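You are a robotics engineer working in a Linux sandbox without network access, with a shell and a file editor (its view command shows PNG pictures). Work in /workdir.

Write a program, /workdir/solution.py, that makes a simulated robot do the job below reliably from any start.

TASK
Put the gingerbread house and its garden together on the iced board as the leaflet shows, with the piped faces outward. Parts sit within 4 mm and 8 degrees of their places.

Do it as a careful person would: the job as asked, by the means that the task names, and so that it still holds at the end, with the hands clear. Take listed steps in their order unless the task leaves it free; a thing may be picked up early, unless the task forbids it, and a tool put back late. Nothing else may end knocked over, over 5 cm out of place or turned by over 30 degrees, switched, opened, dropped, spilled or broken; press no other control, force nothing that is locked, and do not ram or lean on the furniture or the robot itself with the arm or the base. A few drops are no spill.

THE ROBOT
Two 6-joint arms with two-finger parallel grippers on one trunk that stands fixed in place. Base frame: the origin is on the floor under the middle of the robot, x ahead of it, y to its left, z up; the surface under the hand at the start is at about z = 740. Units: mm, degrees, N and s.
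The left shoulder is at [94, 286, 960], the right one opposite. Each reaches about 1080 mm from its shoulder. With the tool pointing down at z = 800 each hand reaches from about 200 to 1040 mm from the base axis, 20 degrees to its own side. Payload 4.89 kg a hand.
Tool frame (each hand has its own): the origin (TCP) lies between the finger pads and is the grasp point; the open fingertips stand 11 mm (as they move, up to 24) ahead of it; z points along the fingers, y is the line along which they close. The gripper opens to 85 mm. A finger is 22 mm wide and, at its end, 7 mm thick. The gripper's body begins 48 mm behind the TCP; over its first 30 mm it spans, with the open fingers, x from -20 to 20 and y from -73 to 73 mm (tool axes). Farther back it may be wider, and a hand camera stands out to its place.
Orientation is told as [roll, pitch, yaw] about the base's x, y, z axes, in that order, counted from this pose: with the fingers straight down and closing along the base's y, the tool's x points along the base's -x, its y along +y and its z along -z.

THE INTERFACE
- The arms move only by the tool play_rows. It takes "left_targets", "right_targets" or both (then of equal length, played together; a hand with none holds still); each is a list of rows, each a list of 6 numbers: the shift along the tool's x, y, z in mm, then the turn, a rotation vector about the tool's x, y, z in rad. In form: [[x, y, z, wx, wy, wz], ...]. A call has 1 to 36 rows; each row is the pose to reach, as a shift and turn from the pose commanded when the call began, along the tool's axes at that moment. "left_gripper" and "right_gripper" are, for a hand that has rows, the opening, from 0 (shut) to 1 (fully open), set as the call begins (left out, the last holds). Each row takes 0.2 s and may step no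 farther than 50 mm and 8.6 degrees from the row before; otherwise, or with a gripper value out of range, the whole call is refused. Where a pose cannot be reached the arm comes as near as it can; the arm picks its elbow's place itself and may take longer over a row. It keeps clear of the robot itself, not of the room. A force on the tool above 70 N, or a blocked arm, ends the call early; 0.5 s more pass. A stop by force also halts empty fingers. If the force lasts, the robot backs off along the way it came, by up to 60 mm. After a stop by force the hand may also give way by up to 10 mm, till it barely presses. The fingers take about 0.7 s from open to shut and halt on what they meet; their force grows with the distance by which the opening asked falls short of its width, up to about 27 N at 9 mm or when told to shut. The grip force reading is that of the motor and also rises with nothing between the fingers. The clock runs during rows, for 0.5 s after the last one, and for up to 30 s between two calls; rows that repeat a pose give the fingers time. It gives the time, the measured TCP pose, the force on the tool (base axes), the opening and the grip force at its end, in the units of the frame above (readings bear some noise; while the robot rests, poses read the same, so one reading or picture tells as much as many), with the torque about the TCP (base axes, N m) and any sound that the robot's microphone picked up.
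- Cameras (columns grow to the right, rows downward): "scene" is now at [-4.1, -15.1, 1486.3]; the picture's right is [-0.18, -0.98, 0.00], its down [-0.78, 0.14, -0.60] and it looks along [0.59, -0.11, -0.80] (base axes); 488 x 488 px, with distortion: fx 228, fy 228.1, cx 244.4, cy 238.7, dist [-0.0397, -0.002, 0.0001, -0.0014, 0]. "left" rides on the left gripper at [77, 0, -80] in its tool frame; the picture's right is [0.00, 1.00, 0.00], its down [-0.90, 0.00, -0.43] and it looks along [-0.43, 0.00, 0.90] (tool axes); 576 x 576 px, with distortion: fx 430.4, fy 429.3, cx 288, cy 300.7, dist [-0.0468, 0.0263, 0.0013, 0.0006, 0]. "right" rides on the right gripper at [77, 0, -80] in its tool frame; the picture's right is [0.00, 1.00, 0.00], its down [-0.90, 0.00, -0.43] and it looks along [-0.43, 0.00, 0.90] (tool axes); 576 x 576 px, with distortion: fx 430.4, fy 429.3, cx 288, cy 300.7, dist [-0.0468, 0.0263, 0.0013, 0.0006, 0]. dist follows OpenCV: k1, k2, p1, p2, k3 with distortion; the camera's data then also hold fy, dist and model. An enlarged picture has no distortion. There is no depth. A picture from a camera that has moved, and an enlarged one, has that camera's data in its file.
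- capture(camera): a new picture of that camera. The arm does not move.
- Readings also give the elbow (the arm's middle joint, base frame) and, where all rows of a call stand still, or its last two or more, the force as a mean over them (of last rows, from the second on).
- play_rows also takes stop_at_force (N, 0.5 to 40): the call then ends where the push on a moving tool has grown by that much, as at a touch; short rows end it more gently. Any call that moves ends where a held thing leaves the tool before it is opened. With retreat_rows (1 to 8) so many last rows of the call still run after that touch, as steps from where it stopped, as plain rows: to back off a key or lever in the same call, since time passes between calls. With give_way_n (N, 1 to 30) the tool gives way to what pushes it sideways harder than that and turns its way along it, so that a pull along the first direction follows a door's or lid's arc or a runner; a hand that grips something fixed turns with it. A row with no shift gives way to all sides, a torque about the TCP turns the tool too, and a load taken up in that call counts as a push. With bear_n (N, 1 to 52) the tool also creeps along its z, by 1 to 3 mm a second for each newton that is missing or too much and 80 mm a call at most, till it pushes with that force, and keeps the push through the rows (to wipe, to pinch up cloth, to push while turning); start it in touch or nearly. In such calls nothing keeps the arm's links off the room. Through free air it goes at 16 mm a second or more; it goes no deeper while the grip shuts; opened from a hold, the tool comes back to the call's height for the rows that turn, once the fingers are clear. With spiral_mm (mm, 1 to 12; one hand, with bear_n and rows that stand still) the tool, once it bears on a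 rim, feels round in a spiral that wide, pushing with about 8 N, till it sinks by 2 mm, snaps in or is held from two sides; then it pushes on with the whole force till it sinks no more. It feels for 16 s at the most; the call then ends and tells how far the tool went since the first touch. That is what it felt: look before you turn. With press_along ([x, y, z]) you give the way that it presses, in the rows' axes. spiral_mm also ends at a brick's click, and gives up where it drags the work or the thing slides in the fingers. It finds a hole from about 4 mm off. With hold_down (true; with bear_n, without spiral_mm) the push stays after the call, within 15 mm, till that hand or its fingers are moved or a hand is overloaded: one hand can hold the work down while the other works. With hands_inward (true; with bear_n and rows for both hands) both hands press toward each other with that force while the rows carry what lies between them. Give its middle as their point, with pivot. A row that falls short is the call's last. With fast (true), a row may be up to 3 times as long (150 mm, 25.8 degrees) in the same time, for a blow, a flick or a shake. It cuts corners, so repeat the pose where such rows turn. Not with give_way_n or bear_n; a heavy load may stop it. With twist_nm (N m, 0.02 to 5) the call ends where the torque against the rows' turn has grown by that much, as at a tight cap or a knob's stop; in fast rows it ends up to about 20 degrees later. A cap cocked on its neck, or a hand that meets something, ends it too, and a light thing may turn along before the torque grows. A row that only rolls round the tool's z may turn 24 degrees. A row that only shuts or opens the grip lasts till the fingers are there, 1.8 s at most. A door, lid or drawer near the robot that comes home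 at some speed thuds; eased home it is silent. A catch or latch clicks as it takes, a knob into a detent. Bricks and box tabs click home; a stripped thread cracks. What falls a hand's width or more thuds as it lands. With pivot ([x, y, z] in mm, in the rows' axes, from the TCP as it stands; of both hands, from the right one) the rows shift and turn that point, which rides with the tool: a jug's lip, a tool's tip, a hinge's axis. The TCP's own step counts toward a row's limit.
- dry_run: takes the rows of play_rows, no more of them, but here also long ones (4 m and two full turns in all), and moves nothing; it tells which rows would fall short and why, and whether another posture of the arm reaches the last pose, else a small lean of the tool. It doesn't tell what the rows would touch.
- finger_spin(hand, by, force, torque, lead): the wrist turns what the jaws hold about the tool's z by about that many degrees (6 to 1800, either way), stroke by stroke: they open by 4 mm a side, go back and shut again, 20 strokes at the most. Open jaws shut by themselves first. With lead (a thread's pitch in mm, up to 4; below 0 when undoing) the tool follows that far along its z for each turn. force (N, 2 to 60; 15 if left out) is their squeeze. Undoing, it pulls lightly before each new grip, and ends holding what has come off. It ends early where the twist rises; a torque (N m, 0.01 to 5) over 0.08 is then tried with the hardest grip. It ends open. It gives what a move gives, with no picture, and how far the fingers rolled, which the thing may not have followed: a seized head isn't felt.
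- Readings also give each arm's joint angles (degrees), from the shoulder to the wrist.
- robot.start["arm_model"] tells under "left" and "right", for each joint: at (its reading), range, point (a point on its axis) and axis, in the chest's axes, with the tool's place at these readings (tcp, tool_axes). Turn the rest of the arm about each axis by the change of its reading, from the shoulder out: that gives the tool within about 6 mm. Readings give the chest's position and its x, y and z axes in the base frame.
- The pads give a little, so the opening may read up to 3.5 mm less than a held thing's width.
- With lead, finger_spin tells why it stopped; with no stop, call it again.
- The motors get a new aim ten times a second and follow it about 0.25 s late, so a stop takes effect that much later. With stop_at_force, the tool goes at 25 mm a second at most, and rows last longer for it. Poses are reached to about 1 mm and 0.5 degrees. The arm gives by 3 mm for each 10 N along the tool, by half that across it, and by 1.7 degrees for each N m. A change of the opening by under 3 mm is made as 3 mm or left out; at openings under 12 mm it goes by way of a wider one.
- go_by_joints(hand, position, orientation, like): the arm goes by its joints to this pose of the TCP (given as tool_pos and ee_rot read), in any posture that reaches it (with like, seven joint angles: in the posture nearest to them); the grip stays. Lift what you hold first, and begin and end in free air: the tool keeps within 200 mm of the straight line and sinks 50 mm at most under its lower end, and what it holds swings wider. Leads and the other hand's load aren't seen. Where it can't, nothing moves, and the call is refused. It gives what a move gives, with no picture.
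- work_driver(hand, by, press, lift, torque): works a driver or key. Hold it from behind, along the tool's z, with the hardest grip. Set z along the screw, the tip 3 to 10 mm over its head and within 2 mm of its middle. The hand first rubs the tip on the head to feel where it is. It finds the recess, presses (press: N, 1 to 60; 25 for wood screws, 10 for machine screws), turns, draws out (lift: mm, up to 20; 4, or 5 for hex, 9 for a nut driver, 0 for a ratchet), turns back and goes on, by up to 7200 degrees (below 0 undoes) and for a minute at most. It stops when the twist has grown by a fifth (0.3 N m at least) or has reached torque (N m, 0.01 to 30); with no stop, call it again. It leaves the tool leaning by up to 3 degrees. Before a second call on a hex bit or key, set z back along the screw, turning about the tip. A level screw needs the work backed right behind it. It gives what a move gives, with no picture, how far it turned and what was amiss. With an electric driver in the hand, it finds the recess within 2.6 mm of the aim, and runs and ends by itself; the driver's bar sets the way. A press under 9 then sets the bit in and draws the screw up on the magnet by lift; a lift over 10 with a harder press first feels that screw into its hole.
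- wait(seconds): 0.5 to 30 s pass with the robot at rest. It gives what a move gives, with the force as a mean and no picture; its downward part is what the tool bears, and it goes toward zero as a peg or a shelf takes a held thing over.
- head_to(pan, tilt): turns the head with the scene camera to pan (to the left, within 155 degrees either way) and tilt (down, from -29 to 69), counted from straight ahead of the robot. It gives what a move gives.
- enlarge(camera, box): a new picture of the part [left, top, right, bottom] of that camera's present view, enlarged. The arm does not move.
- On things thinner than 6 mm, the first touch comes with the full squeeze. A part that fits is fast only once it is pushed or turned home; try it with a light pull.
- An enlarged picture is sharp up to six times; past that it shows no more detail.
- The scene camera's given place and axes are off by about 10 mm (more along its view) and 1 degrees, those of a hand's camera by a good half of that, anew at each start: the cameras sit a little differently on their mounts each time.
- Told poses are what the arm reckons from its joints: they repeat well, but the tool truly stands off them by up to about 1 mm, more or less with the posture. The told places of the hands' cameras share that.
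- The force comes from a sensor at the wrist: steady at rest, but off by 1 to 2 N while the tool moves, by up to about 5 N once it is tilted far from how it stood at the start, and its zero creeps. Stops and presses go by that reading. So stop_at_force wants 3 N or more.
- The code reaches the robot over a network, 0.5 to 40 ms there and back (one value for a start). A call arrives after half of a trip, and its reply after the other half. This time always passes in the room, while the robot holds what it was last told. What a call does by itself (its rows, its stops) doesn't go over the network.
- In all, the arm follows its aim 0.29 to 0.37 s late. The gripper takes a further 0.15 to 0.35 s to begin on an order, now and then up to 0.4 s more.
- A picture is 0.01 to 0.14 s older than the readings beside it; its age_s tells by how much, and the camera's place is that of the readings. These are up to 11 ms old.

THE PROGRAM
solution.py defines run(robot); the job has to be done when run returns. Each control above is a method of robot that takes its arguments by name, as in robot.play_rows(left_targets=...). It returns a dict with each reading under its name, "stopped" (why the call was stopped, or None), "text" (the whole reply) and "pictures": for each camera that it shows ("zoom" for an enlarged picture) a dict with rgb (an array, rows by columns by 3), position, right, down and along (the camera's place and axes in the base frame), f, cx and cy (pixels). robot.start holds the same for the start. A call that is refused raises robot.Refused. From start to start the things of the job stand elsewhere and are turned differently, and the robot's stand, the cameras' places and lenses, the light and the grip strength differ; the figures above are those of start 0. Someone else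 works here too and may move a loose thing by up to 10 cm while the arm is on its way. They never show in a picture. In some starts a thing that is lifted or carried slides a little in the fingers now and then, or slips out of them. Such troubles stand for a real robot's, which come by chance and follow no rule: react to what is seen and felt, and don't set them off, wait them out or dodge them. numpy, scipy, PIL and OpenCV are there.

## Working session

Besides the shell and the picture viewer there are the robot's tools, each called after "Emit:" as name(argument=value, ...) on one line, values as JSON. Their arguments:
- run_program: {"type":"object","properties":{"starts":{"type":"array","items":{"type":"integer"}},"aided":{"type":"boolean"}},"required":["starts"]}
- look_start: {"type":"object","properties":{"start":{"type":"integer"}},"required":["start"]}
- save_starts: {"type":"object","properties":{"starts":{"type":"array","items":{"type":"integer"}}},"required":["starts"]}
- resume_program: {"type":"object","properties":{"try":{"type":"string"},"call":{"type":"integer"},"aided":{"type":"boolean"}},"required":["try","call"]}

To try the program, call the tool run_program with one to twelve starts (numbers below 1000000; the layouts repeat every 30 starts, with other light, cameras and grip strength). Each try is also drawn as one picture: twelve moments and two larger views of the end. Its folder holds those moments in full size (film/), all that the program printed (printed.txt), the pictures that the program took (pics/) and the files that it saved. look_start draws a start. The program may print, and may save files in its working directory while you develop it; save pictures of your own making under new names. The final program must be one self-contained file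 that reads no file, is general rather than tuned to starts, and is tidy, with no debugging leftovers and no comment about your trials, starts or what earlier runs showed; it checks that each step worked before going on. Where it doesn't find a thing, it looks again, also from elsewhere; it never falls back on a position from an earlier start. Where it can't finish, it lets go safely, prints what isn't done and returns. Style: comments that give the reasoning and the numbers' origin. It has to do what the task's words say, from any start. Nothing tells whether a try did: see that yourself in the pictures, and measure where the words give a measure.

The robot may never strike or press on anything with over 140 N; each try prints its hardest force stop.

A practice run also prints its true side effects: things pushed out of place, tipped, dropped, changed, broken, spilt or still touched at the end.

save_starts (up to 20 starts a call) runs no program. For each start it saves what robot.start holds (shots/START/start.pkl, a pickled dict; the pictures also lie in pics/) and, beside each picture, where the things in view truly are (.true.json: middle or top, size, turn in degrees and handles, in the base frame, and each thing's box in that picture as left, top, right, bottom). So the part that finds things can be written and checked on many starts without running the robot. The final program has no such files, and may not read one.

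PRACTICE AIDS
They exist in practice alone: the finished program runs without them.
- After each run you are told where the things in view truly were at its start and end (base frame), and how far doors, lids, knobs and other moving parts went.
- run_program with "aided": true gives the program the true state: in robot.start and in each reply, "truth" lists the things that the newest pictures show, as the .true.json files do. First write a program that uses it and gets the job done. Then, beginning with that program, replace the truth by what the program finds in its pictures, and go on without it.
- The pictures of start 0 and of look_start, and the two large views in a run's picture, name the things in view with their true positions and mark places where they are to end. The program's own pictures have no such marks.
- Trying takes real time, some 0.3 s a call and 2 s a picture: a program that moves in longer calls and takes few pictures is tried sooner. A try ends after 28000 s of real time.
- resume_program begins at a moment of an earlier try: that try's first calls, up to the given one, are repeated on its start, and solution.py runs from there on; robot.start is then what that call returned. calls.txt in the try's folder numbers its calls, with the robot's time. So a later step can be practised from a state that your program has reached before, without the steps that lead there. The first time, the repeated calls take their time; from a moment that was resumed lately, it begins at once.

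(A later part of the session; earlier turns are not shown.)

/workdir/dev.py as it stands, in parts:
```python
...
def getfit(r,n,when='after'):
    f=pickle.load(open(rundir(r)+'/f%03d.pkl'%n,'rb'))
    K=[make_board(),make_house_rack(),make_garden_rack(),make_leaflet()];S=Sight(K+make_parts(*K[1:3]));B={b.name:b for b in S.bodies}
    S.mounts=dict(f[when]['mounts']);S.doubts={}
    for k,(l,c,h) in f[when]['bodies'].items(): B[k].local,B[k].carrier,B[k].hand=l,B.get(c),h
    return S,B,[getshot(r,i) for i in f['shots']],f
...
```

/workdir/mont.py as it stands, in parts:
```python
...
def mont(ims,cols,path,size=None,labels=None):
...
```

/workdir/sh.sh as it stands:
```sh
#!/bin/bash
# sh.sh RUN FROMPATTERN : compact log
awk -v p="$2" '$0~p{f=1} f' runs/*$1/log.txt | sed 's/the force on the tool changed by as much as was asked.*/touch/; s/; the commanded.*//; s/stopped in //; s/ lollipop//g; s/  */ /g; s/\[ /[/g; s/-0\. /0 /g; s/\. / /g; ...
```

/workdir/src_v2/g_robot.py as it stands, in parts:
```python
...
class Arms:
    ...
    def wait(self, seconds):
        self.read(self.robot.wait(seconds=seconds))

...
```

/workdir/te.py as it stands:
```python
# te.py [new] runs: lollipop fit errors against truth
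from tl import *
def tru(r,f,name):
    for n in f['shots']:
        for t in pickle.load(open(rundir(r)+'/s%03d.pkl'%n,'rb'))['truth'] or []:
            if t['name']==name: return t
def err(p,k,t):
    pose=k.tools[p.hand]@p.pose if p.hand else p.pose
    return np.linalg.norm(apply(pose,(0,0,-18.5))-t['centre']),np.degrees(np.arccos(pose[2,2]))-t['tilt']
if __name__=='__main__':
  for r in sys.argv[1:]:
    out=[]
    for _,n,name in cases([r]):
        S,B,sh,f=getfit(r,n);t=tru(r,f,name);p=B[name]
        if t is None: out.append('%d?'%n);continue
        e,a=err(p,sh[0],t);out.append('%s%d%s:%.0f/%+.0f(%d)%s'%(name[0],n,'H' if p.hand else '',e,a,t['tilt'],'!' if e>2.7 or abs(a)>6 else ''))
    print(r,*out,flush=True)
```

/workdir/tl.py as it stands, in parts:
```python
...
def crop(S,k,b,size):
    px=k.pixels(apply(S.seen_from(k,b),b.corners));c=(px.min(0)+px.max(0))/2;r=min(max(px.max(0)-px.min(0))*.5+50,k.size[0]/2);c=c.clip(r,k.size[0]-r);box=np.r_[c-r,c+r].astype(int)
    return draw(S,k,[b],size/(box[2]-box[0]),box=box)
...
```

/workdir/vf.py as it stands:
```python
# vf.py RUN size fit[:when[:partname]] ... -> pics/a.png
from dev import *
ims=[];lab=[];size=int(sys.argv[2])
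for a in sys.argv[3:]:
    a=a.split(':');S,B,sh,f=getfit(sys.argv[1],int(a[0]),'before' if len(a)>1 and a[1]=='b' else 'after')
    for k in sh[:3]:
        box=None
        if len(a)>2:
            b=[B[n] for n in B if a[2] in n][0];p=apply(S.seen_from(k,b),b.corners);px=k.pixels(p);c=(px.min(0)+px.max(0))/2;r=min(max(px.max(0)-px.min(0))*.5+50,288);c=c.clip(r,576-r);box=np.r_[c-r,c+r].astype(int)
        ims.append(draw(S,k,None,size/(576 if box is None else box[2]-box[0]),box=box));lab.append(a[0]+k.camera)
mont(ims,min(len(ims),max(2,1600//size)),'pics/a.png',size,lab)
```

Emit:
resume_program(try="023_start16", call=56)

```text
start 16: the program ran to its end; ended at 209 s after 30 calls; force stops 0; side effects: ginger wall0 is still touched; picture: runs/028_start16/film.png
truly, at the start (base frame, mm): iced cake board middle [764.0, -181.0, 755.0], turned 92.0 degrees; gingerbread wall middle [850.0, -420.0, 785.0], turned 112.0 degrees; door gable middle [739.0, -465.0, 812.0], turned 112.0 degrees; gingerbread roof middle [725.0, 81.0, 797.0], turned 98.0 degrees; gingerbread wall middle [795.0, -442.0, 785.0], turned 112.0 degrees; window gable middle [683.0, -487.0, 812.0], turned 112.0 degrees; gingerbread roof middle [665.0, 72.0, 797.0], turned 98.0 degrees; tall tree biscuit middle [794.0, 20.0, 794.0], turned 98.0 degrees; short tree biscuit middle [774.0, 159.0, 780.0], turned 98.0 degrees; gingerbread fence middle [784.0, 89.0, 768.0], turned 98.0 degrees; red lollipop middle [946.0, -97.0, 748.0], turned -161.0 degrees; yellow lollipop middle [759.0, -9.0, 754.0], turned 1.0 degrees; candy stick middle [898.0, 106.0, 765.0], turned 98.0 degrees; leaflet middle [478.0, -150.0, 873.0], turned 97.0 degrees; biscuit rack middle [784.0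, 89.0, 752.0], turned 98.0 degrees; biscuit rack middle [767.0, -453.0, 751.0], turned 112.0 degrees
truly, at the end (base frame, mm): iced cake board middle [764.0, -181.0, 755.0], turned 92.0 degrees; gingerbread wall middle [851.0, -420.0, 785.0], turned 112.0 degrees; door gable middle [739.0, -465.0, 812.0], turned 112.0 degrees; gingerbread roof middle [725.0, 81.0, 797.0], turned 98.0 degrees; gingerbread wall middle [795.0, -442.0, 785.0], turned 112.0 degrees; window gable middle [683.0, -487.0, 812.0], turned 112.0 degrees; gingerbread roof middle [665.0, 72.0, 797.0], turned 98.0 degrees; tall tree biscuit middle [794.0, 20.0, 794.0], turned 98.0 degrees; short tree biscuit middle [774.0, 159.0, 780.0], turned 98.0 degrees; gingerbread fence middle [784.0, 89.0, 768.0], turned 98.0 degrees; red lollipop middle [946.0, -97.0, 748.0], turned -161.0 degrees; yellow lollipop middle [759.0, -9.0, 754.0], turned 1.0 degrees; candy stick middle [898.0, 106.0, 765.0], turned 98.0 degrees; biscuit rack middle [767.0, -453.0, 751.0], turned 112.0 degrees
6.8/11/1.9s 6.8/8/1.8s 6.8/7/1.9s 6.8/7/1.9s 6.8/6/1.9s 6.8/6/2.1s 6.8/6/2.1s 6.8/6/1.9s 6.8/6/1.9s 6.8/6/1.8s 6.8/6/2.1s 6.8/6/1.9s 6.8/6/1.8s 6.8/6/1.9s
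t: 207.8
left_tool_pos: [494.8, 402.4, 1302.6]
left_ee_rot: [-0.2, -31.1, -65.0]
left_ft_force: [0.6, 0.4, 0.8]
left_mean force: [0.37, 0.51, 0.73]
left_torque: [0.05, 0.1, -0.06]
left_gripper_width: 85.3
left_grip_force: 0.2
left_joint angles: [-33.9, -12.6, 0.0, 80.9, 62.7, 59.4, -100.5]
left_elbow: [-12.9, 363.3, 1375.0]
right_tool_pos: [850.8, -420.8, 811.8]
right_ee_rot: [0.3, 0.3, -68.1]
right_ft_force: [0.9, 0.1, 1.0]
right_mean force: [0.89, 0.11, 1.07]
right_torque: [-0.01, 0.14, -0.01]
right_gripper_width: 16.4
right_grip_force: 0.0
right_joint angles: [-9.9, 50.6, 0.0, 66.1, 116.8, 89.6, 58.1]
right_elbow: [385.1, -470.0, 1229.9]
right joints allow a turn about the tool's z of: [110.0, -230.0]
chest position: [-0.0, 0.1, 960.0]
chest axes: [[1.0, 0.0, 0.0], [0.0, 1.0, 0.0], [0.0, 0.0, 1.0]]
head pan, tilt: [-12.8, 34.7]
t: 209.1
left_tool_pos: [494.8, 402.5, 1302.5]
left_ee_rot: [-0.2, -31.1, -65.0]
left_ft_force: [0.3, 0.6, 0.7]
left_mean force: [0.35, 0.52, 0.73]
left_torque: [0.03, 0.06, -0.04]
left_gripper_width: 85.3
left_grip_force: 0.1
left_joint angles: [-33.9, -12.6, 0.0, 80.9, 62.8, 59.4, -100.5]
left_elbow: [-12.9, 363.3, 1375.0]
right_tool_pos: [850.8, -420.8, 811.8]
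right_ee_rot: [0.3, 0.3, -68.1]
right_ft_force: [0.7, 0.0, 0.7]
right_mean force: [0.78, 0.11, 0.89]
right_torque: [0.01, 0.13, -0.01]
right_gripper_width: 6.8
right_grip_force: 6.2
right_joint angles: [-9.9, 50.6, 0.0, 66.1, 116.8, 89.6, 58.1]
right_elbow: [385.1, -470.0, 1229.9]
right joints allow a turn about the tool's z of: [110.0, -230.0]
chest position: [-0.0, 0.1, 960.0]
chest axes: [[1.0, 0.0, 0.0], [0.0, 1.0, 0.0], [0.0, 0.0, 1.0]]
head pan, tilt: [-12.8, 34.7]
```

```bash
cd /workdir; cat > exp7.py <<'EOF'
def run(robot):
    def j(o, rows=[[0.0]*6]*3, **k):
        t = T[0]
        r = robot.play_rows(right_targets=rows, right_gripper=o/85, **k); T[0] = r['t']
        return r['right_gripper_width'], r['right_grip_force'], r['t'] - t
    T = [robot.start['t']]
    z = [0.0]*6
    for ask, rows in ((3.5, [[0,0,-1.2,0,0,0],z,z,z]), (3.5, [[0,0,-0.6,0,0,0],z,z,z]), (3.5, [[0,0,-0.2,0,0,0],z,z,z]), (3.5, [z]), (3.5, [z]*3)):
        out = []
        for i in range(10):
            j(16)
            out.append('%.1f/%.0f/%.1fs' % j(ask, rows))
        print(*out)
EOF
cp exp7.py solution.py
```

```text
(no output)
```

Emit:
resume_program(try="023_start16", call=56)

```text
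start 16: the program ran to its end; ended at 324 s after 100 calls; force stops 0; side effects: ginger wall0 is still touched; picture: runs/029_start16/film.png
truly, at the start (base frame, mm): iced cake board middle [764.0, -181.0, 755.0], turned 92.0 degrees; gingerbread wall middle [850.0, -420.0, 785.0], turned 112.0 degrees; door gable middle [739.0, -465.0, 812.0], turned 112.0 degrees; gingerbread roof middle [725.0, 81.0, 797.0], turned 98.0 degrees; gingerbread wall middle [795.0, -442.0, 785.0], turned 112.0 degrees; window gable middle [683.0, -487.0, 812.0], turned 112.0 degrees; gingerbread roof middle [665.0, 72.0, 797.0], turned 98.0 degrees; tall tree biscuit middle [794.0, 20.0, 794.0], turned 98.0 degrees; short tree biscuit middle [774.0, 159.0, 780.0], turned 98.0 degrees; gingerbread fence middle [784.0, 89.0, 768.0], turned 98.0 degrees; red lollipop middle [946.0, -97.0, 748.0], turned -161.0 degrees; yellow lollipop middle [759.0, -9.0, 754.0], turned 1.0 degrees; candy stick middle [898.0, 106.0, 765.0], turned 98.0 degrees; leaflet middle [478.0, -150.0, 873.0], turned 97.0 degrees; biscuit rack middle [784.0, 89.0, 752.0], turned 98.0 degrees; biscuit rack middle [767.0, -453.0, 751.0], turned 112.0 degrees
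truly, at the end (base frame, mm): iced cake board middle [764.0, -181.0, 755.0], turned 92.0 degrees; gingerbread wall middle [851.0, -419.0, 785.0], turned 112.0 degrees; door gable middle [739.0, -465.0, 812.0], turned 112.0 degrees; gingerbread roof middle [725.0, 81.0, 797.0], turned 98.0 degrees; gingerbread wall middle [795.0, -442.0, 785.0], turned 112.0 degrees; window gable middle [683.0, -487.0, 812.0], turned 112.0 degrees; gingerbread roof middle [665.0, 72.0, 797.0], turned 98.0 degrees; tall tree biscuit middle [794.0, 20.0, 794.0], turned 98.0 degrees; short tree biscuit middle [774.0, 159.0, 780.0], turned 98.0 degrees; gingerbread fence middle [784.0, 89.0, 768.0], turned 98.0 degrees; red lollipop middle [946.0, -97.0, 748.0], turned -161.0 degrees; yellow lollipop middle [759.0, -9.0, 754.0], turned 1.0 degrees; candy stick middle [898.0, 106.0, 765.0], turned 98.0 degrees; biscuit rack middle [767.0, -453.0, 751.0], turned 112.0 degrees
6.8/11/1.5s 5.2/34/1.4s 5.7/6/1.5s 5.7/6/1.5s 5.7/7/1.5s 5.7/6/1.5s 5.7/7/1.5s 5.7/6/1.5s 5.7/6/1.5s 5.7/6/1.4s
5.7/6/1.9s 5.7/6/1.7s 5.7/6/1.9s 5.7/7/1.9s 5.7/7/2.1s 5.7/7/1.9s 5.7/6/1.9s 5.7/6/1.8s 5.7/6/1.9s 5.7/6/1.9s
5.7/7/1.8s 5.7/6/2.1s 5.7/7/1.9s 5.7/6/1.9s 5.7/6/1.7s 5.7/6/1.8s 5.7/6/1.9s 5.7/7/1.9s 5.7/6/1.8s 5.7/7/1.9s
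5.7/7/1.3s 5.7/6/1.3s 5.7/6/1.3s 5.7/6/1.3s 5.7/6/1.3s 5.7/6/1.3s 5.7/6/1.2s 5.7/7/1.5s 5.7/6/1.3s 5.7/6/1.2s
5.7/6/2.1s 5.7/7/1.7s 5.7/6/1.6s 5.7/6/1.7s 5.7/6/1.6s 5.7/6/1.7s 5.7/6/1.7s 5.7/6/1.6s 5.7/6/1.7s 5.7/6/1.5s
```

```bash
cd /workdir; cat > exp7.py <<'EOF'
import time
def run(robot):
    z = [0.0]*6
    r = robot.dry_run(right_targets=[z]); print({k: v for k, v in r.items() if k != 'pictures'}.keys())
    for i in range(6):
        robot.play_rows(right_targets=[z]*3, right_gripper=0.55)
        r = robot.play_rows(right_targets=[[0,0,-1.5*(-1)**i,0,0,0]], right_gripper=4/85); t0 = r['t']
        out = ['%.1f/%.0f' % (r['right_gripper_width'], r['right_grip_force'])]
        for k in range(4):
            r = robot.wait(seconds=0.5)
            out.append('%.1fs %.1f/%.0f' % (r['t'] - t0, r['right_gripper_width'], r['right_grip_force']))
        print(*out, sep=' | ')
EOF
cp exp7.py solution.py
```

```text
(no output)
```

Emit:
resume_program(try="023_start16", call=56)

```text
start 16: the program ran to its end; ended at 202 s after 37 calls; force stops 0; side effects: ginger wall0 is still touched; picture: runs/030_start16/film.png
truly, at the start (base frame, mm): iced cake board middle [764.0, -181.0, 755.0], turned 92.0 degrees; gingerbread wall middle [850.0, -420.0, 785.0], turned 112.0 degrees; door gable middle [739.0, -465.0, 812.0], turned 112.0 degrees; gingerbread roof middle [725.0, 81.0, 797.0], turned 98.0 degrees; gingerbread wall middle [795.0, -442.0, 785.0], turned 112.0 degrees; window gable middle [683.0, -487.0, 812.0], turned 112.0 degrees; gingerbread roof middle [665.0, 72.0, 797.0], turned 98.0 degrees; tall tree biscuit middle [794.0, 20.0, 794.0], turned 98.0 degrees; short tree biscuit middle [774.0, 159.0, 780.0], turned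 98.0 degrees; gingerbread fence middle [784.0, 89.0, 768.0], turned 98.0 degrees; red lollipop middle [946.0, -97.0, 748.0], turned -161.0 degrees; yellow lollipop middle [759.0, -9.0, 754.0], turned 1.0 degrees; candy stick middle [898.0, 106.0, 765.0], turned 98.0 degrees; leaflet middle [478.0, -150.0, 873.0], turned 97.0 degrees; biscuit rack middle [784.0, 89.0, 752.0], turned 98.0 degrees; biscuit rack middle [767.0, -453.0, 751.0], turned 112.0 degrees
truly, at the end (base frame, mm): iced cake board middle [764.0, -181.0, 755.0], turned 92.0 degrees; gingerbread wall middle [850.0, -420.0, 785.0], turned 112.0 degrees; door gable middle [739.0, -465.0, 812.0], turned 112.0 degrees; gingerbread roof middle [725.0, 81.0, 797.0], turned 98.0 degrees; gingerbread wall middle [795.0, -442.0, 785.0], turned 112.0 degrees; window gable middle [683.0, -487.0, 812.0], turned 112.0 degrees; gingerbread roof middle [665.0, 72.0, 797.0], turned 98.0 degrees; tall tree biscuit middle [794.0, 20.0, 794.0], turned 98.0 degrees; short tree biscuit middle [774.0, 159.0, 780.0], turned 98.0 degrees; gingerbread fence middle [784.0, 89.0, 768.0], turned 98.0 degrees; red lollipop middle [946.0, -97.0, 748.0], turned -161.0 degrees; yellow lollipop middle [759.0, -9.0, 754.0], turned 1.0 degrees; candy stick middle [898.0, 106.0, 765.0], turned 98.0 degrees; biscuit rack middle [767.0, -453.0, 751.0], turned 112.0 degrees
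dict_keys(['stopped', 'text', 'every row is in reach'])
6.8/10 | 1.0s 6.8/10 | 2.0s 6.8/10 | 3.0s 6.8/10 | 4.0s 6.8/11
6.8/8 | 1.0s 6.8/8 | 2.0s 6.8/8 | 3.0s 6.8/9 | 4.0s 6.8/9
5.2/32 | 1.0s 5.2/33 | 2.0s 5.2/32 | 3.0s 5.2/32 | 4.0s 5.2/32
5.7/8 | 1.0s 5.7/8 | 2.0s 5.7/8 | 3.0s 5.7/8 | 4.0s 5.7/8
5.7/4 | 1.0s 5.7/4 | 2.0s 5.7/4 | 3.0s 5.7/4 | 4.0s 5.7/4
5.7/7 | 1.0s 5.7/8 | 2.0s 5.7/8 | 3.0s 5.7/7 | 4.0s 5.7/7
```

```bash
cd /workdir; cat > exp7.py <<'EOF'
def run(robot):
    z = [0.0]*6
    def j(o):
        r = robot.play_rows(left_targets=[z]*3, left_gripper=o/85)
        return r['left_gripper_width'], r['left_grip_force']
    for ask in (21, 20):
        out = []
        for i in range(15):
            out.append('%.1f/%.0f' % j(ask)); j(32)
        print(ask, *out)
    print(j(0)); j(32)
EOF
cp exp7.py solution.py
```

```text
(no output)
```

Emit:
resume_program(try="023_start17", call=548)

```text
start 17: the program ran to its end; ended at 1016 s after 62 calls; force stops 0; side effects: ginger yellow broken; picture: runs/031_start17/film.png
truly, at the start (base frame, mm): iced cake board middle [809.0, -134.0, 755.0], turned 88.0 degrees; gingerbread wall middle [893.0, -393.0, 785.0], turned 85.0 degrees; door gable middle [774.0, -383.0, 812.0], turned 85.0 degrees; gingerbread roof middle [713.0, 164.0, 797.0], turned 98.0 degrees; gingerbread wall middle [834.0, -388.0, 785.0], turned 85.0 degrees; window gable middle [714.0, -378.0, 812.0], turned 85.0 degrees; gingerbread roof middle [654.0, 156.0, 797.0], turned 98.0 degrees; tall tree biscuit middle [782.0, 102.0, 794.0], turned 98.0 degrees; short tree biscuit middle [763.0, 241.0, 780.0], turned 98.0 degrees; gingerbread fence middle [772.0, 172.0, 768.0], turned 98.0 degrees; red lollipop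 middle [912.0, 195.0, 753.0], turned 100.0 degrees; yellow lollipop middle [937.0, 87.0, 748.0], turned 178.0 degrees; candy stick middle [886.0, 187.0, 765.0], turned 98.0 degrees; leaflet middle [443.0, -74.0, 873.0], turned 81.0 degrees; biscuit rack middle [772.0, 172.0, 752.0], turned 98.0 degrees
truly, at the end (base frame, mm): iced cake board middle [808.0, -134.0, 755.0], turned 88.0 degrees; gingerbread wall middle [780.0, -92.0, 791.0], turned 179.0 degrees; door gable middle [817.0, -134.0, 818.0], turned 87.0 degrees; gingerbread roof middle [779.0, -97.0, 849.0], turned 178.0 degrees; gingerbread wall middle [776.0, -172.0, 791.0], turned -1.0 degrees; window gable middle [739.0, -132.0, 818.0], turned -93.0 degrees; gingerbread roof middle [778.0, -169.0, 849.0], turned -2.0 degrees; tall tree biscuit middle [854.0, -233.0, 800.0], turned 88.0 degrees; short tree biscuit middle [861.0, -38.0, 786.0], turned 88.0 degrees; gingerbread fence middle [891.0, -137.0, 774.0], turned 87.0 degrees; red lollipop middle [888.0, -190.0, 786.0], turned 155.0 degrees; yellow lollipop middle [591.0, 220.0, 748.0], turned -10.0 degrees; candy stick middle [778.0, -133.0, 887.0], turned 178.0 degrees; biscuit rack middle [773.0, 172.0, 752.0], turned 98.0 degrees; leaflet middle [443.0, -74.0, 873.0], turned 81.0 degrees
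21 22.0/1 22.0/2 29.2/1 21.6/6 22.0/2 22.0/2 22.0/2 22.0/1 22.0/2 22.0/1 22.0/2 22.0/1 22.0/3 22.0/1 22.0/2
20 23.2/2 21.6/3 21.2/3 21.2/3 21.2/4 21.2/4 21.2/4 21.2/4 21.2/3 21.2/4 21.2/3 21.2/4 21.2/3 21.2/4 21.2/4
(19.6, 35.4)
```

```bash
cd /workdir; cat > exp7.py <<'EOF'
def run(robot):
    z = [0.0]*6
    def j(o):
        r = robot.play_rows(left_targets=[z]*3, left_gripper=o/85)
        return r['left_gripper_width'], r['left_grip_force'], (r['stopped'] or '')[-12:]
    for i in range(40):
        a = j(20); print(a, end=''); j(32)
        if a[1] > 15: break
EOF
cp exp7.py solution.py
```

```text
(no output)
```

Emit:
resume_program(try="023_start17", call=548)

```text
start 17: the program ran to its end; ended at 1045 s after 80 calls; force stops 0; side effects: none; picture: runs/032_start17/film.png
truly, at the start (base frame, mm): iced cake board middle [809.0, -134.0, 755.0], turned 88.0 degrees; gingerbread wall middle [893.0, -393.0, 785.0], turned 85.0 degrees; door gable middle [774.0, -383.0, 812.0], turned 85.0 degrees; gingerbread roof middle [713.0, 164.0, 797.0], turned 98.0 degrees; gingerbread wall middle [834.0, -388.0, 785.0], turned 85.0 degrees; window gable middle [714.0, -378.0, 812.0], turned 85.0 degrees; gingerbread roof middle [654.0, 156.0, 797.0], turned 98.0 degrees; tall tree biscuit middle [782.0, 102.0, 794.0], turned 98.0 degrees; short tree biscuit middle [763.0, 241.0, 780.0], turned 98.0 degrees; gingerbread fence middle [772.0, 172.0, 768.0], turned 98.0 degrees; red lollipop middle [912.0, 195.0, 753.0], turned 100.0 degrees; yellow lollipop middle [937.0, 87.0, 748.0], turned 178.0 degrees; candy stick middle [886.0, 187.0, 765.0], turned 98.0 degrees; leaflet middle [443.0, -74.0, 873.0], turned 81.0 degrees; biscuit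 rack middle [772.0, 172.0, 752.0], turned 98.0 degrees
truly, at the end (base frame, mm): iced cake board middle [808.0, -134.0, 755.0], turned 88.0 degrees; gingerbread wall middle [780.0, -92.0, 791.0], turned 179.0 degrees; door gable middle [817.0, -134.0, 818.0], turned 87.0 degrees; gingerbread roof middle [779.0, -97.0, 849.0], turned 178.0 degrees; gingerbread wall middle [776.0, -172.0, 791.0], turned -1.0 degrees; window gable middle [739.0, -132.0, 818.0], turned -93.0 degrees; gingerbread roof middle [778.0, -169.0, 849.0], turned -2.0 degrees; tall tree biscuit middle [854.0, -233.0, 800.0], turned 88.0 degrees; short tree biscuit middle [861.0, -38.0, 786.0], turned 88.0 degrees; gingerbread fence middle [891.0, -137.0, 774.0], turned 87.0 degrees; red lollipop middle [888.0, -190.0, 786.0], turned 155.0 degrees; yellow lollipop middle [591.0, 221.0, 748.0], turned -11.0 degrees; candy stick middle [778.0, -133.0, 887.0], turned 178.0 degrees; biscuit rack middle [773.0, 172.0, 752.0], turned 98.0 degrees; leaflet middle [443.0, -74.0, 873.0], turned 81.0 degrees
(21.6, 5.2, '')(21.6, 4.1, '')(22.0, 3.3, '')(22.0, 3.9, '')(22.0, 3.9, '')(22.0, 3.2, '')(22.0, 4.1, '')(30.0, 0.8, '')(21.6, 2.4, 'measured one')(21.6, 2.8, '')(21.6, 3.4, '')(21.6, 3.9, '')(21.6, 3.7, '')(21.6, 4.0, '')(21.6, 2.9, '')(21.6, 3.6, '')(21.6, 3.3, '')(21.6, 3.5, '')(21.6, 3.8, '')(21.6, 3.5, '')(21.6, 3.7, '')(21.6, 3.5, '')(21.6, 3.1, '')(21.6, 4.1, '')(21.6, 3.8, '')(21.6, 3.6, '')(21.6, 3.4, '')(21.6, 3.2, '')(21.6, 3.7, '')(21.6, 3.2, '')(21.6, 3.7, '')(21.6, 3.4, '')(21.6, 3.6, '')(21.6, 3.5, '')(21.6, 3.2, '')(21.6, 3.4, '')(21.6, 3.6, '')(21.6, 4.0, '')(21.6, 3.6, '')(21.6, 3.1, '')
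```

```bash
cd /workdir; export OMP_NUM_THREADS=1; ./sh.sh 023_start12 "take call.*yellow" 150 | head -60; python3 te.py 023_start12
```

```text
take call 496 yellow ('left', 'spare', 'tilt 49/59')
 f74 s177 yellow [0 0 0 0.2 1.2 0 ] 0.92;
 jaws 20 -> 22.0, 3.1 N
 f76 s180 yellow [0.1 0.1 0.3 0.6 0.7 0 ] 0.92;
put call 512 yellow ('left', 'spare', 'tilt 49/59')
 f78 s183 yellow [-0.1 -0.1 0.1 0.4 0.5 0 ] 0.93;
 f80 s186 yellow [0 0 0.1 0.4 0.4 0 ] 0.93;
 STOP call 528 row 5 (left hand): touch
 f82 s189 yellow [-0.1 -0.1 0.1 1.4 -2.2 0 ] 0.90;
 f84 s192 yellow [-0.1 -0.1 0.1 1.4 -0.1 0 ] 0.91;
 STOP call 539 row 5 (left hand): touch
 f86 s195 yellow [0.1 0 0 1.1 -3.7 0 ] 0.89;
 f88 s198 yellow [-0.1 -0.1 0.1 1.3 0.9 0 ] 0.87;
 STOP call 550 row 4 (left hand): touch
 f90 s201 yellow [-0.1 0 0.2 1.6 -0.8 0 ] 0.93;
 f92 s204 yellow [-0.2 0 0.2 0.1 1.9 0 ] 0.90;
 STOP call 561 row 4 (left hand): touch
 f94 s207 yellow [-0.1 -0.1 0.1 0.2 0.1 0 ] 0.94;
MISHAP call 565 the yellow doesn't go into its seat
plan call 567 yellow 
 cost 8.7 moves 2
put call 567 yellow ('left', 'spare', 'tilt 58/58')
 f96 s210 yellow [0 0.2 0 -0.6 -2.4 0 ] 0.88;
 f98 s213 yellow [0 0 0 0.6 -0.4 0 ] 0.85;
 f100 s216 yellow [0 0 0.2 0.4 1 0 ] 0.87;
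 f102 s219 yellow [0 0 0.3 0.4 1.3 0 ] 0.87;
 f104 s222 yellow [0 0.1 -0.2 0.9 -0.2 0 ] 0.63;
 f106 s225 yellow [0 -0.1 0.1 0.1 0.1 0 ] 0.55;
MISHAP call 601 the yellow has slid in the fingers
plan call 603 yellow 
 cost inf moves 0
MISHAP call 603 the yellow can't be brought to its place
 STOP call 605 row 17 (left hand): touch
real 1344s
023_start12 r62:2/-0(67) r64H:2/+1(68) r66H:2/-0(2) r68H:2/+0(1) r70H:2/+0(1) r72:2/-1(7) y74:2/-0(93) y76H:1/-0(93) y78H:2/+0(0) y80H:2/+0(0) y82H:2/+0(1) y84H:2/+1(1) y86H:2/-0(1) y88H:2/+0(1) y90H:2/-1(1) y92H:1/+0(1) y94H:1/-1(2) y96H:3/+3(1)! y98H:21/+50(4)! y100H:3/+2(47) y102H:2/+1(47) y104H:15/+52(3)! y106H:12/+47(3)!
```

```bash
cd /workdir; export OMP_NUM_THREADS=1; python3 vf.py 023_start12 430 82 98; grep "STOP call 5[2-6]" runs/023_start12/log.txt | sed 's/.*\] *\[/[/; s/.*asked//' | cut -c1-150; grep "STOP call 528" runs/023_start12/log.txt
```

```text
[-0.3, 0.1, -1.0]
[-0.3, 0.4, -1.2]
[-0.2, -0.3, -1.0]
[0.2, -0.7, -1.4]
   STOP call 528 stopped in row 5 (left hand): the force on the tool changed by as much as was asked; the commanded pose now lies on the row's line [-1.5, -0.9, 1.5] [-0.3, 0.1, -1.0]
```

View /workdir/pics/a.png

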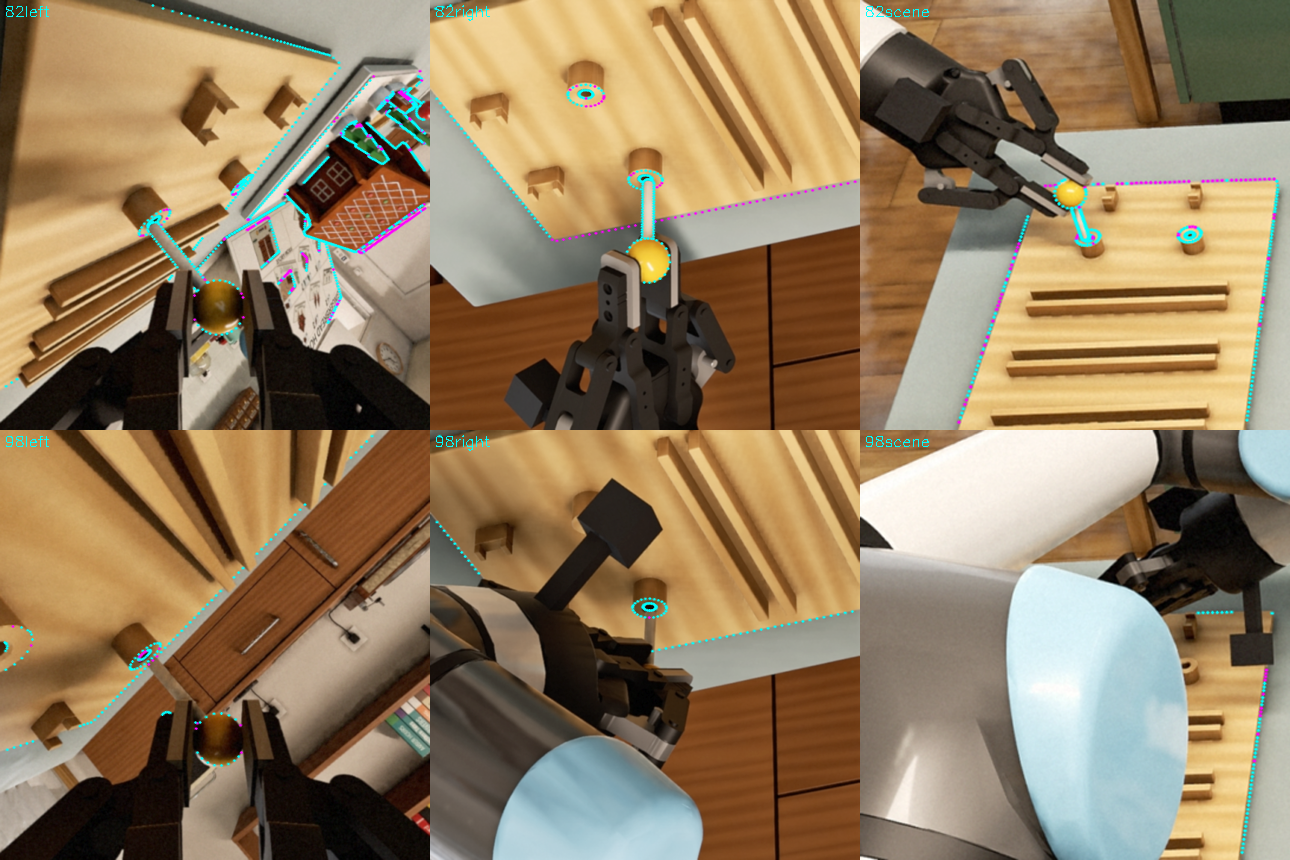

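```bash
cd /workdir; export OMP_NUM_THREADS=1; ./sh.sh 023_start11 "take call.*yellow" 150 | head -42; python3 te.py 023_start11
```

```text
take call 526 yellow ('left', 'spare', 'tilt 14/0')
 f96 s195 yellow [0 0 0.1 0.9 1.4 0 ] 0.97;
 jaws 20 -> 21.9, 5.0 N
lay call 539 yellow ('left', 'spare', 'tilt 14/0')
check call 543 yellow ('left', 'spare', 'tilt 14/0')
 f98 s198 yellow [0 0 0.2 1.3 0.8 0 ] 0.98;
plan call 546 yellow 
 cost 6.2 moves 1
take call 546 yellow ('left', 'last', 'tilt 38/43')
 f100 s201 yellow [0.1 0 0.2 -0.5 -0.6 0 ] 1.00;
 jaws 20 -> 21.3, 2.5 N
 f102 s204 yellow [-0.1 -0.1 0 0.1 1.1 0 ] 0.81;
put call 562 yellow ('left', 'last', 'tilt 38/43')
 f104 s207 yellow [0.1 0 -0.1 0.6 0 0 ] 0.83;
 f106 s210 yellow [0 0.1 0 0.4 -0.6 0 ] 0.87;
MISHAP call 579 the yellow has slipped out
search call 585 yellow
 f111 s213 yellow [-0.2 0 0.1 -0.7 2.9 0 ] 0.91;
 f112 s213 yellow [-0.1 0 0.1 -0.7 2.8 0 ] 0.91;
 red [858.5 -186.3 802.9] -90.5; yellow [616.3 -755 764.3] 19.9;
plan call 598 yellow 
 cost 13.1 moves 2
 plan took 11s
take call 599 yellow ('right', 'spare', 'tilt 20/0')
 f114 s219 yellow [-0.1 0.1 -0.1 -0.5 0.8 0 ] 0.43;
MISHAP call 604 the yellow isn't where it was
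search call 604 yellow
 f119 s222 yellow [-0.1 0 0 -0.1 0.4 0 ] 0.90;
 red [858.5 -186.5 802.9] -90.5; yellow [620.4 -779.1 754.8] 3.1;
plan call 617 yellow 
 cost 3.5 moves 1
take call 618 yellow ('right', 'last', 'tilt 40/43')
 f121 s228 yellow [-0.1 -0.1 0 -0.4 0.1 0 ] 0.34;
MISHAP call 624 the yellow isn't where it was
search call 624 yellow
 f126 s231 yellow [-0.1 0.1 0 0.5 1.1 0 ] 0.79;
 red [858.4 -186.4 802.9] -90.5; yellow [616.9 -755.3 765.3] 10.7;
plan call 638 yellow 
 cost 5.7 moves 1
take call 639 yellow ('right', 'last', 'tilt 46/51')
 f128 s237 yellow [0.2 0 -0.1 -0.1 -0.4 0 ] 0.28;
MISHAP call 644 the yellow isn't where it was
023_start11 r66:2/+3(80) r68H:1/+0(80) r70H:1/+1(3) r72H:2/-0(1) r74H:3/+4(1)! r76:5/+3(6)! r78:7/+0(6)! r80H:18/+47(6)! r82:2/-0(80) r84:2/-0(80) r86H:1/+1(80) r88H:1/+0(1) r90H:2/+1(0) r92H:4/+6(2)! r94:2/+2(7) y96:1/+1(93) y98:2/+0(80) y100:2/+0(80) y102H:3/+1(80) y104H:2/+1(1) y106H:1/-0(1) y114:635/+88(80)! y121:672/+3(80)! y128:650/+11(80)! y136:672/+3(80)! y145:649/+2(80)! y152:668/+17(80)!
```

```bash
cd /workdir; export OMP_NUM_THREADS=1; ./sh.sh 023_start11 "take call.*red" 150 | head -36; python3 - <<'EOF'
from tl import *
ims=[];lab=[]
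for r,n in [('023_start11',k) for k in (72,74,76,78,80,106)]:
    S,B,sh,f=getfit(r,n)
    for k in sh[:3]: ims.append(crop(S,k,B[f['bodies'][0]],240));lab.append('%d'%n)
mont(ims,6,'pics/a.png',240,lab)
EOF
```

```text
take call 413 red ('left', 'spare', 'tilt 38/63')
 f66 s150 red [-0.1 0 0.1 1.5 0.2 0 ] 0.79;
 jaws 20 -> 21.9, 5.0 N
 f68 s153 red [-0.1 0.1 0 1.3 0.3 0 ] 0.84;
put call 429 red ('left', 'spare', 'tilt 38/63')
 f70 s156 red [0.1 0 0.1 0.6 -1.5 0 ] 0.85;
 f72 s159 red [0 0 0.1 0.1 -1.4 0 ] 0.97;
 f74 s162 red [0 -0.1 0 -1.8 0.4 0 ] 0.82;
check call 450 red ('left', 'spare', 'tilt 38/63')
 f76 s165 red [0 0 0 0.6 -1.3 0 ] 0.75;
plan call 453 red 
 cost 2.8 moves 1
take call 455 red ('right', 'last', 'tilt 37/37')
 f78 s168 red [0 0 0 -1.5 -0.5 0 ] 0.66;
 jaws 20 -> 21.6, 3.2 N
 f80 s171 red [0 0 -0.1 0.8 -0.1 0 ] 0.62;
put call 471 red ('right', 'last', 'tilt 37/37')
MISHAP call 471 the right hand has no clear way
plan call 472 red 
 cost 13.7 moves 2
lay call 473 red ('right', 'spare', 'tilt 37/54')
check call 478 red ('right', 'spare', 'tilt 37/54')
 f82 s174 red [0.1 0.1 -0.2 -1 0.5 0 ] 0.94;
plan call 481 red 
 cost 9.8 moves 1
take call 481 red ('right', 'last', 'tilt 53/29')
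 f84 s177 red [0.2 0 -0.2 0 -1.7 0 ] 0.97;
 jaws 20 -> 21.9, 3.3 N
 f86 s180 red [0 0 0 -0.4 2 0 ] 0.81;
put call 496 red ('right', 'last', 'tilt 53/29')
 f88 s183 red [0 0.1 -0.1 -1.3 -1.2 0 ] 0.94;
 f90 s186 red [0 0 -0.1 0.3 0 0 ] 0.93;
 f92 s189 red [0 0 0.1 0.4 0 0 ] 0.85;
check call 519 red ('right', 'last', 'tilt 53/29')
 f94 s192 red [0 0 0 0.2 -0.2 0 ] 0.96;
 => off [-2.2 3.7 -0.4 10.7 -8.3 -176.5] 0.56
```

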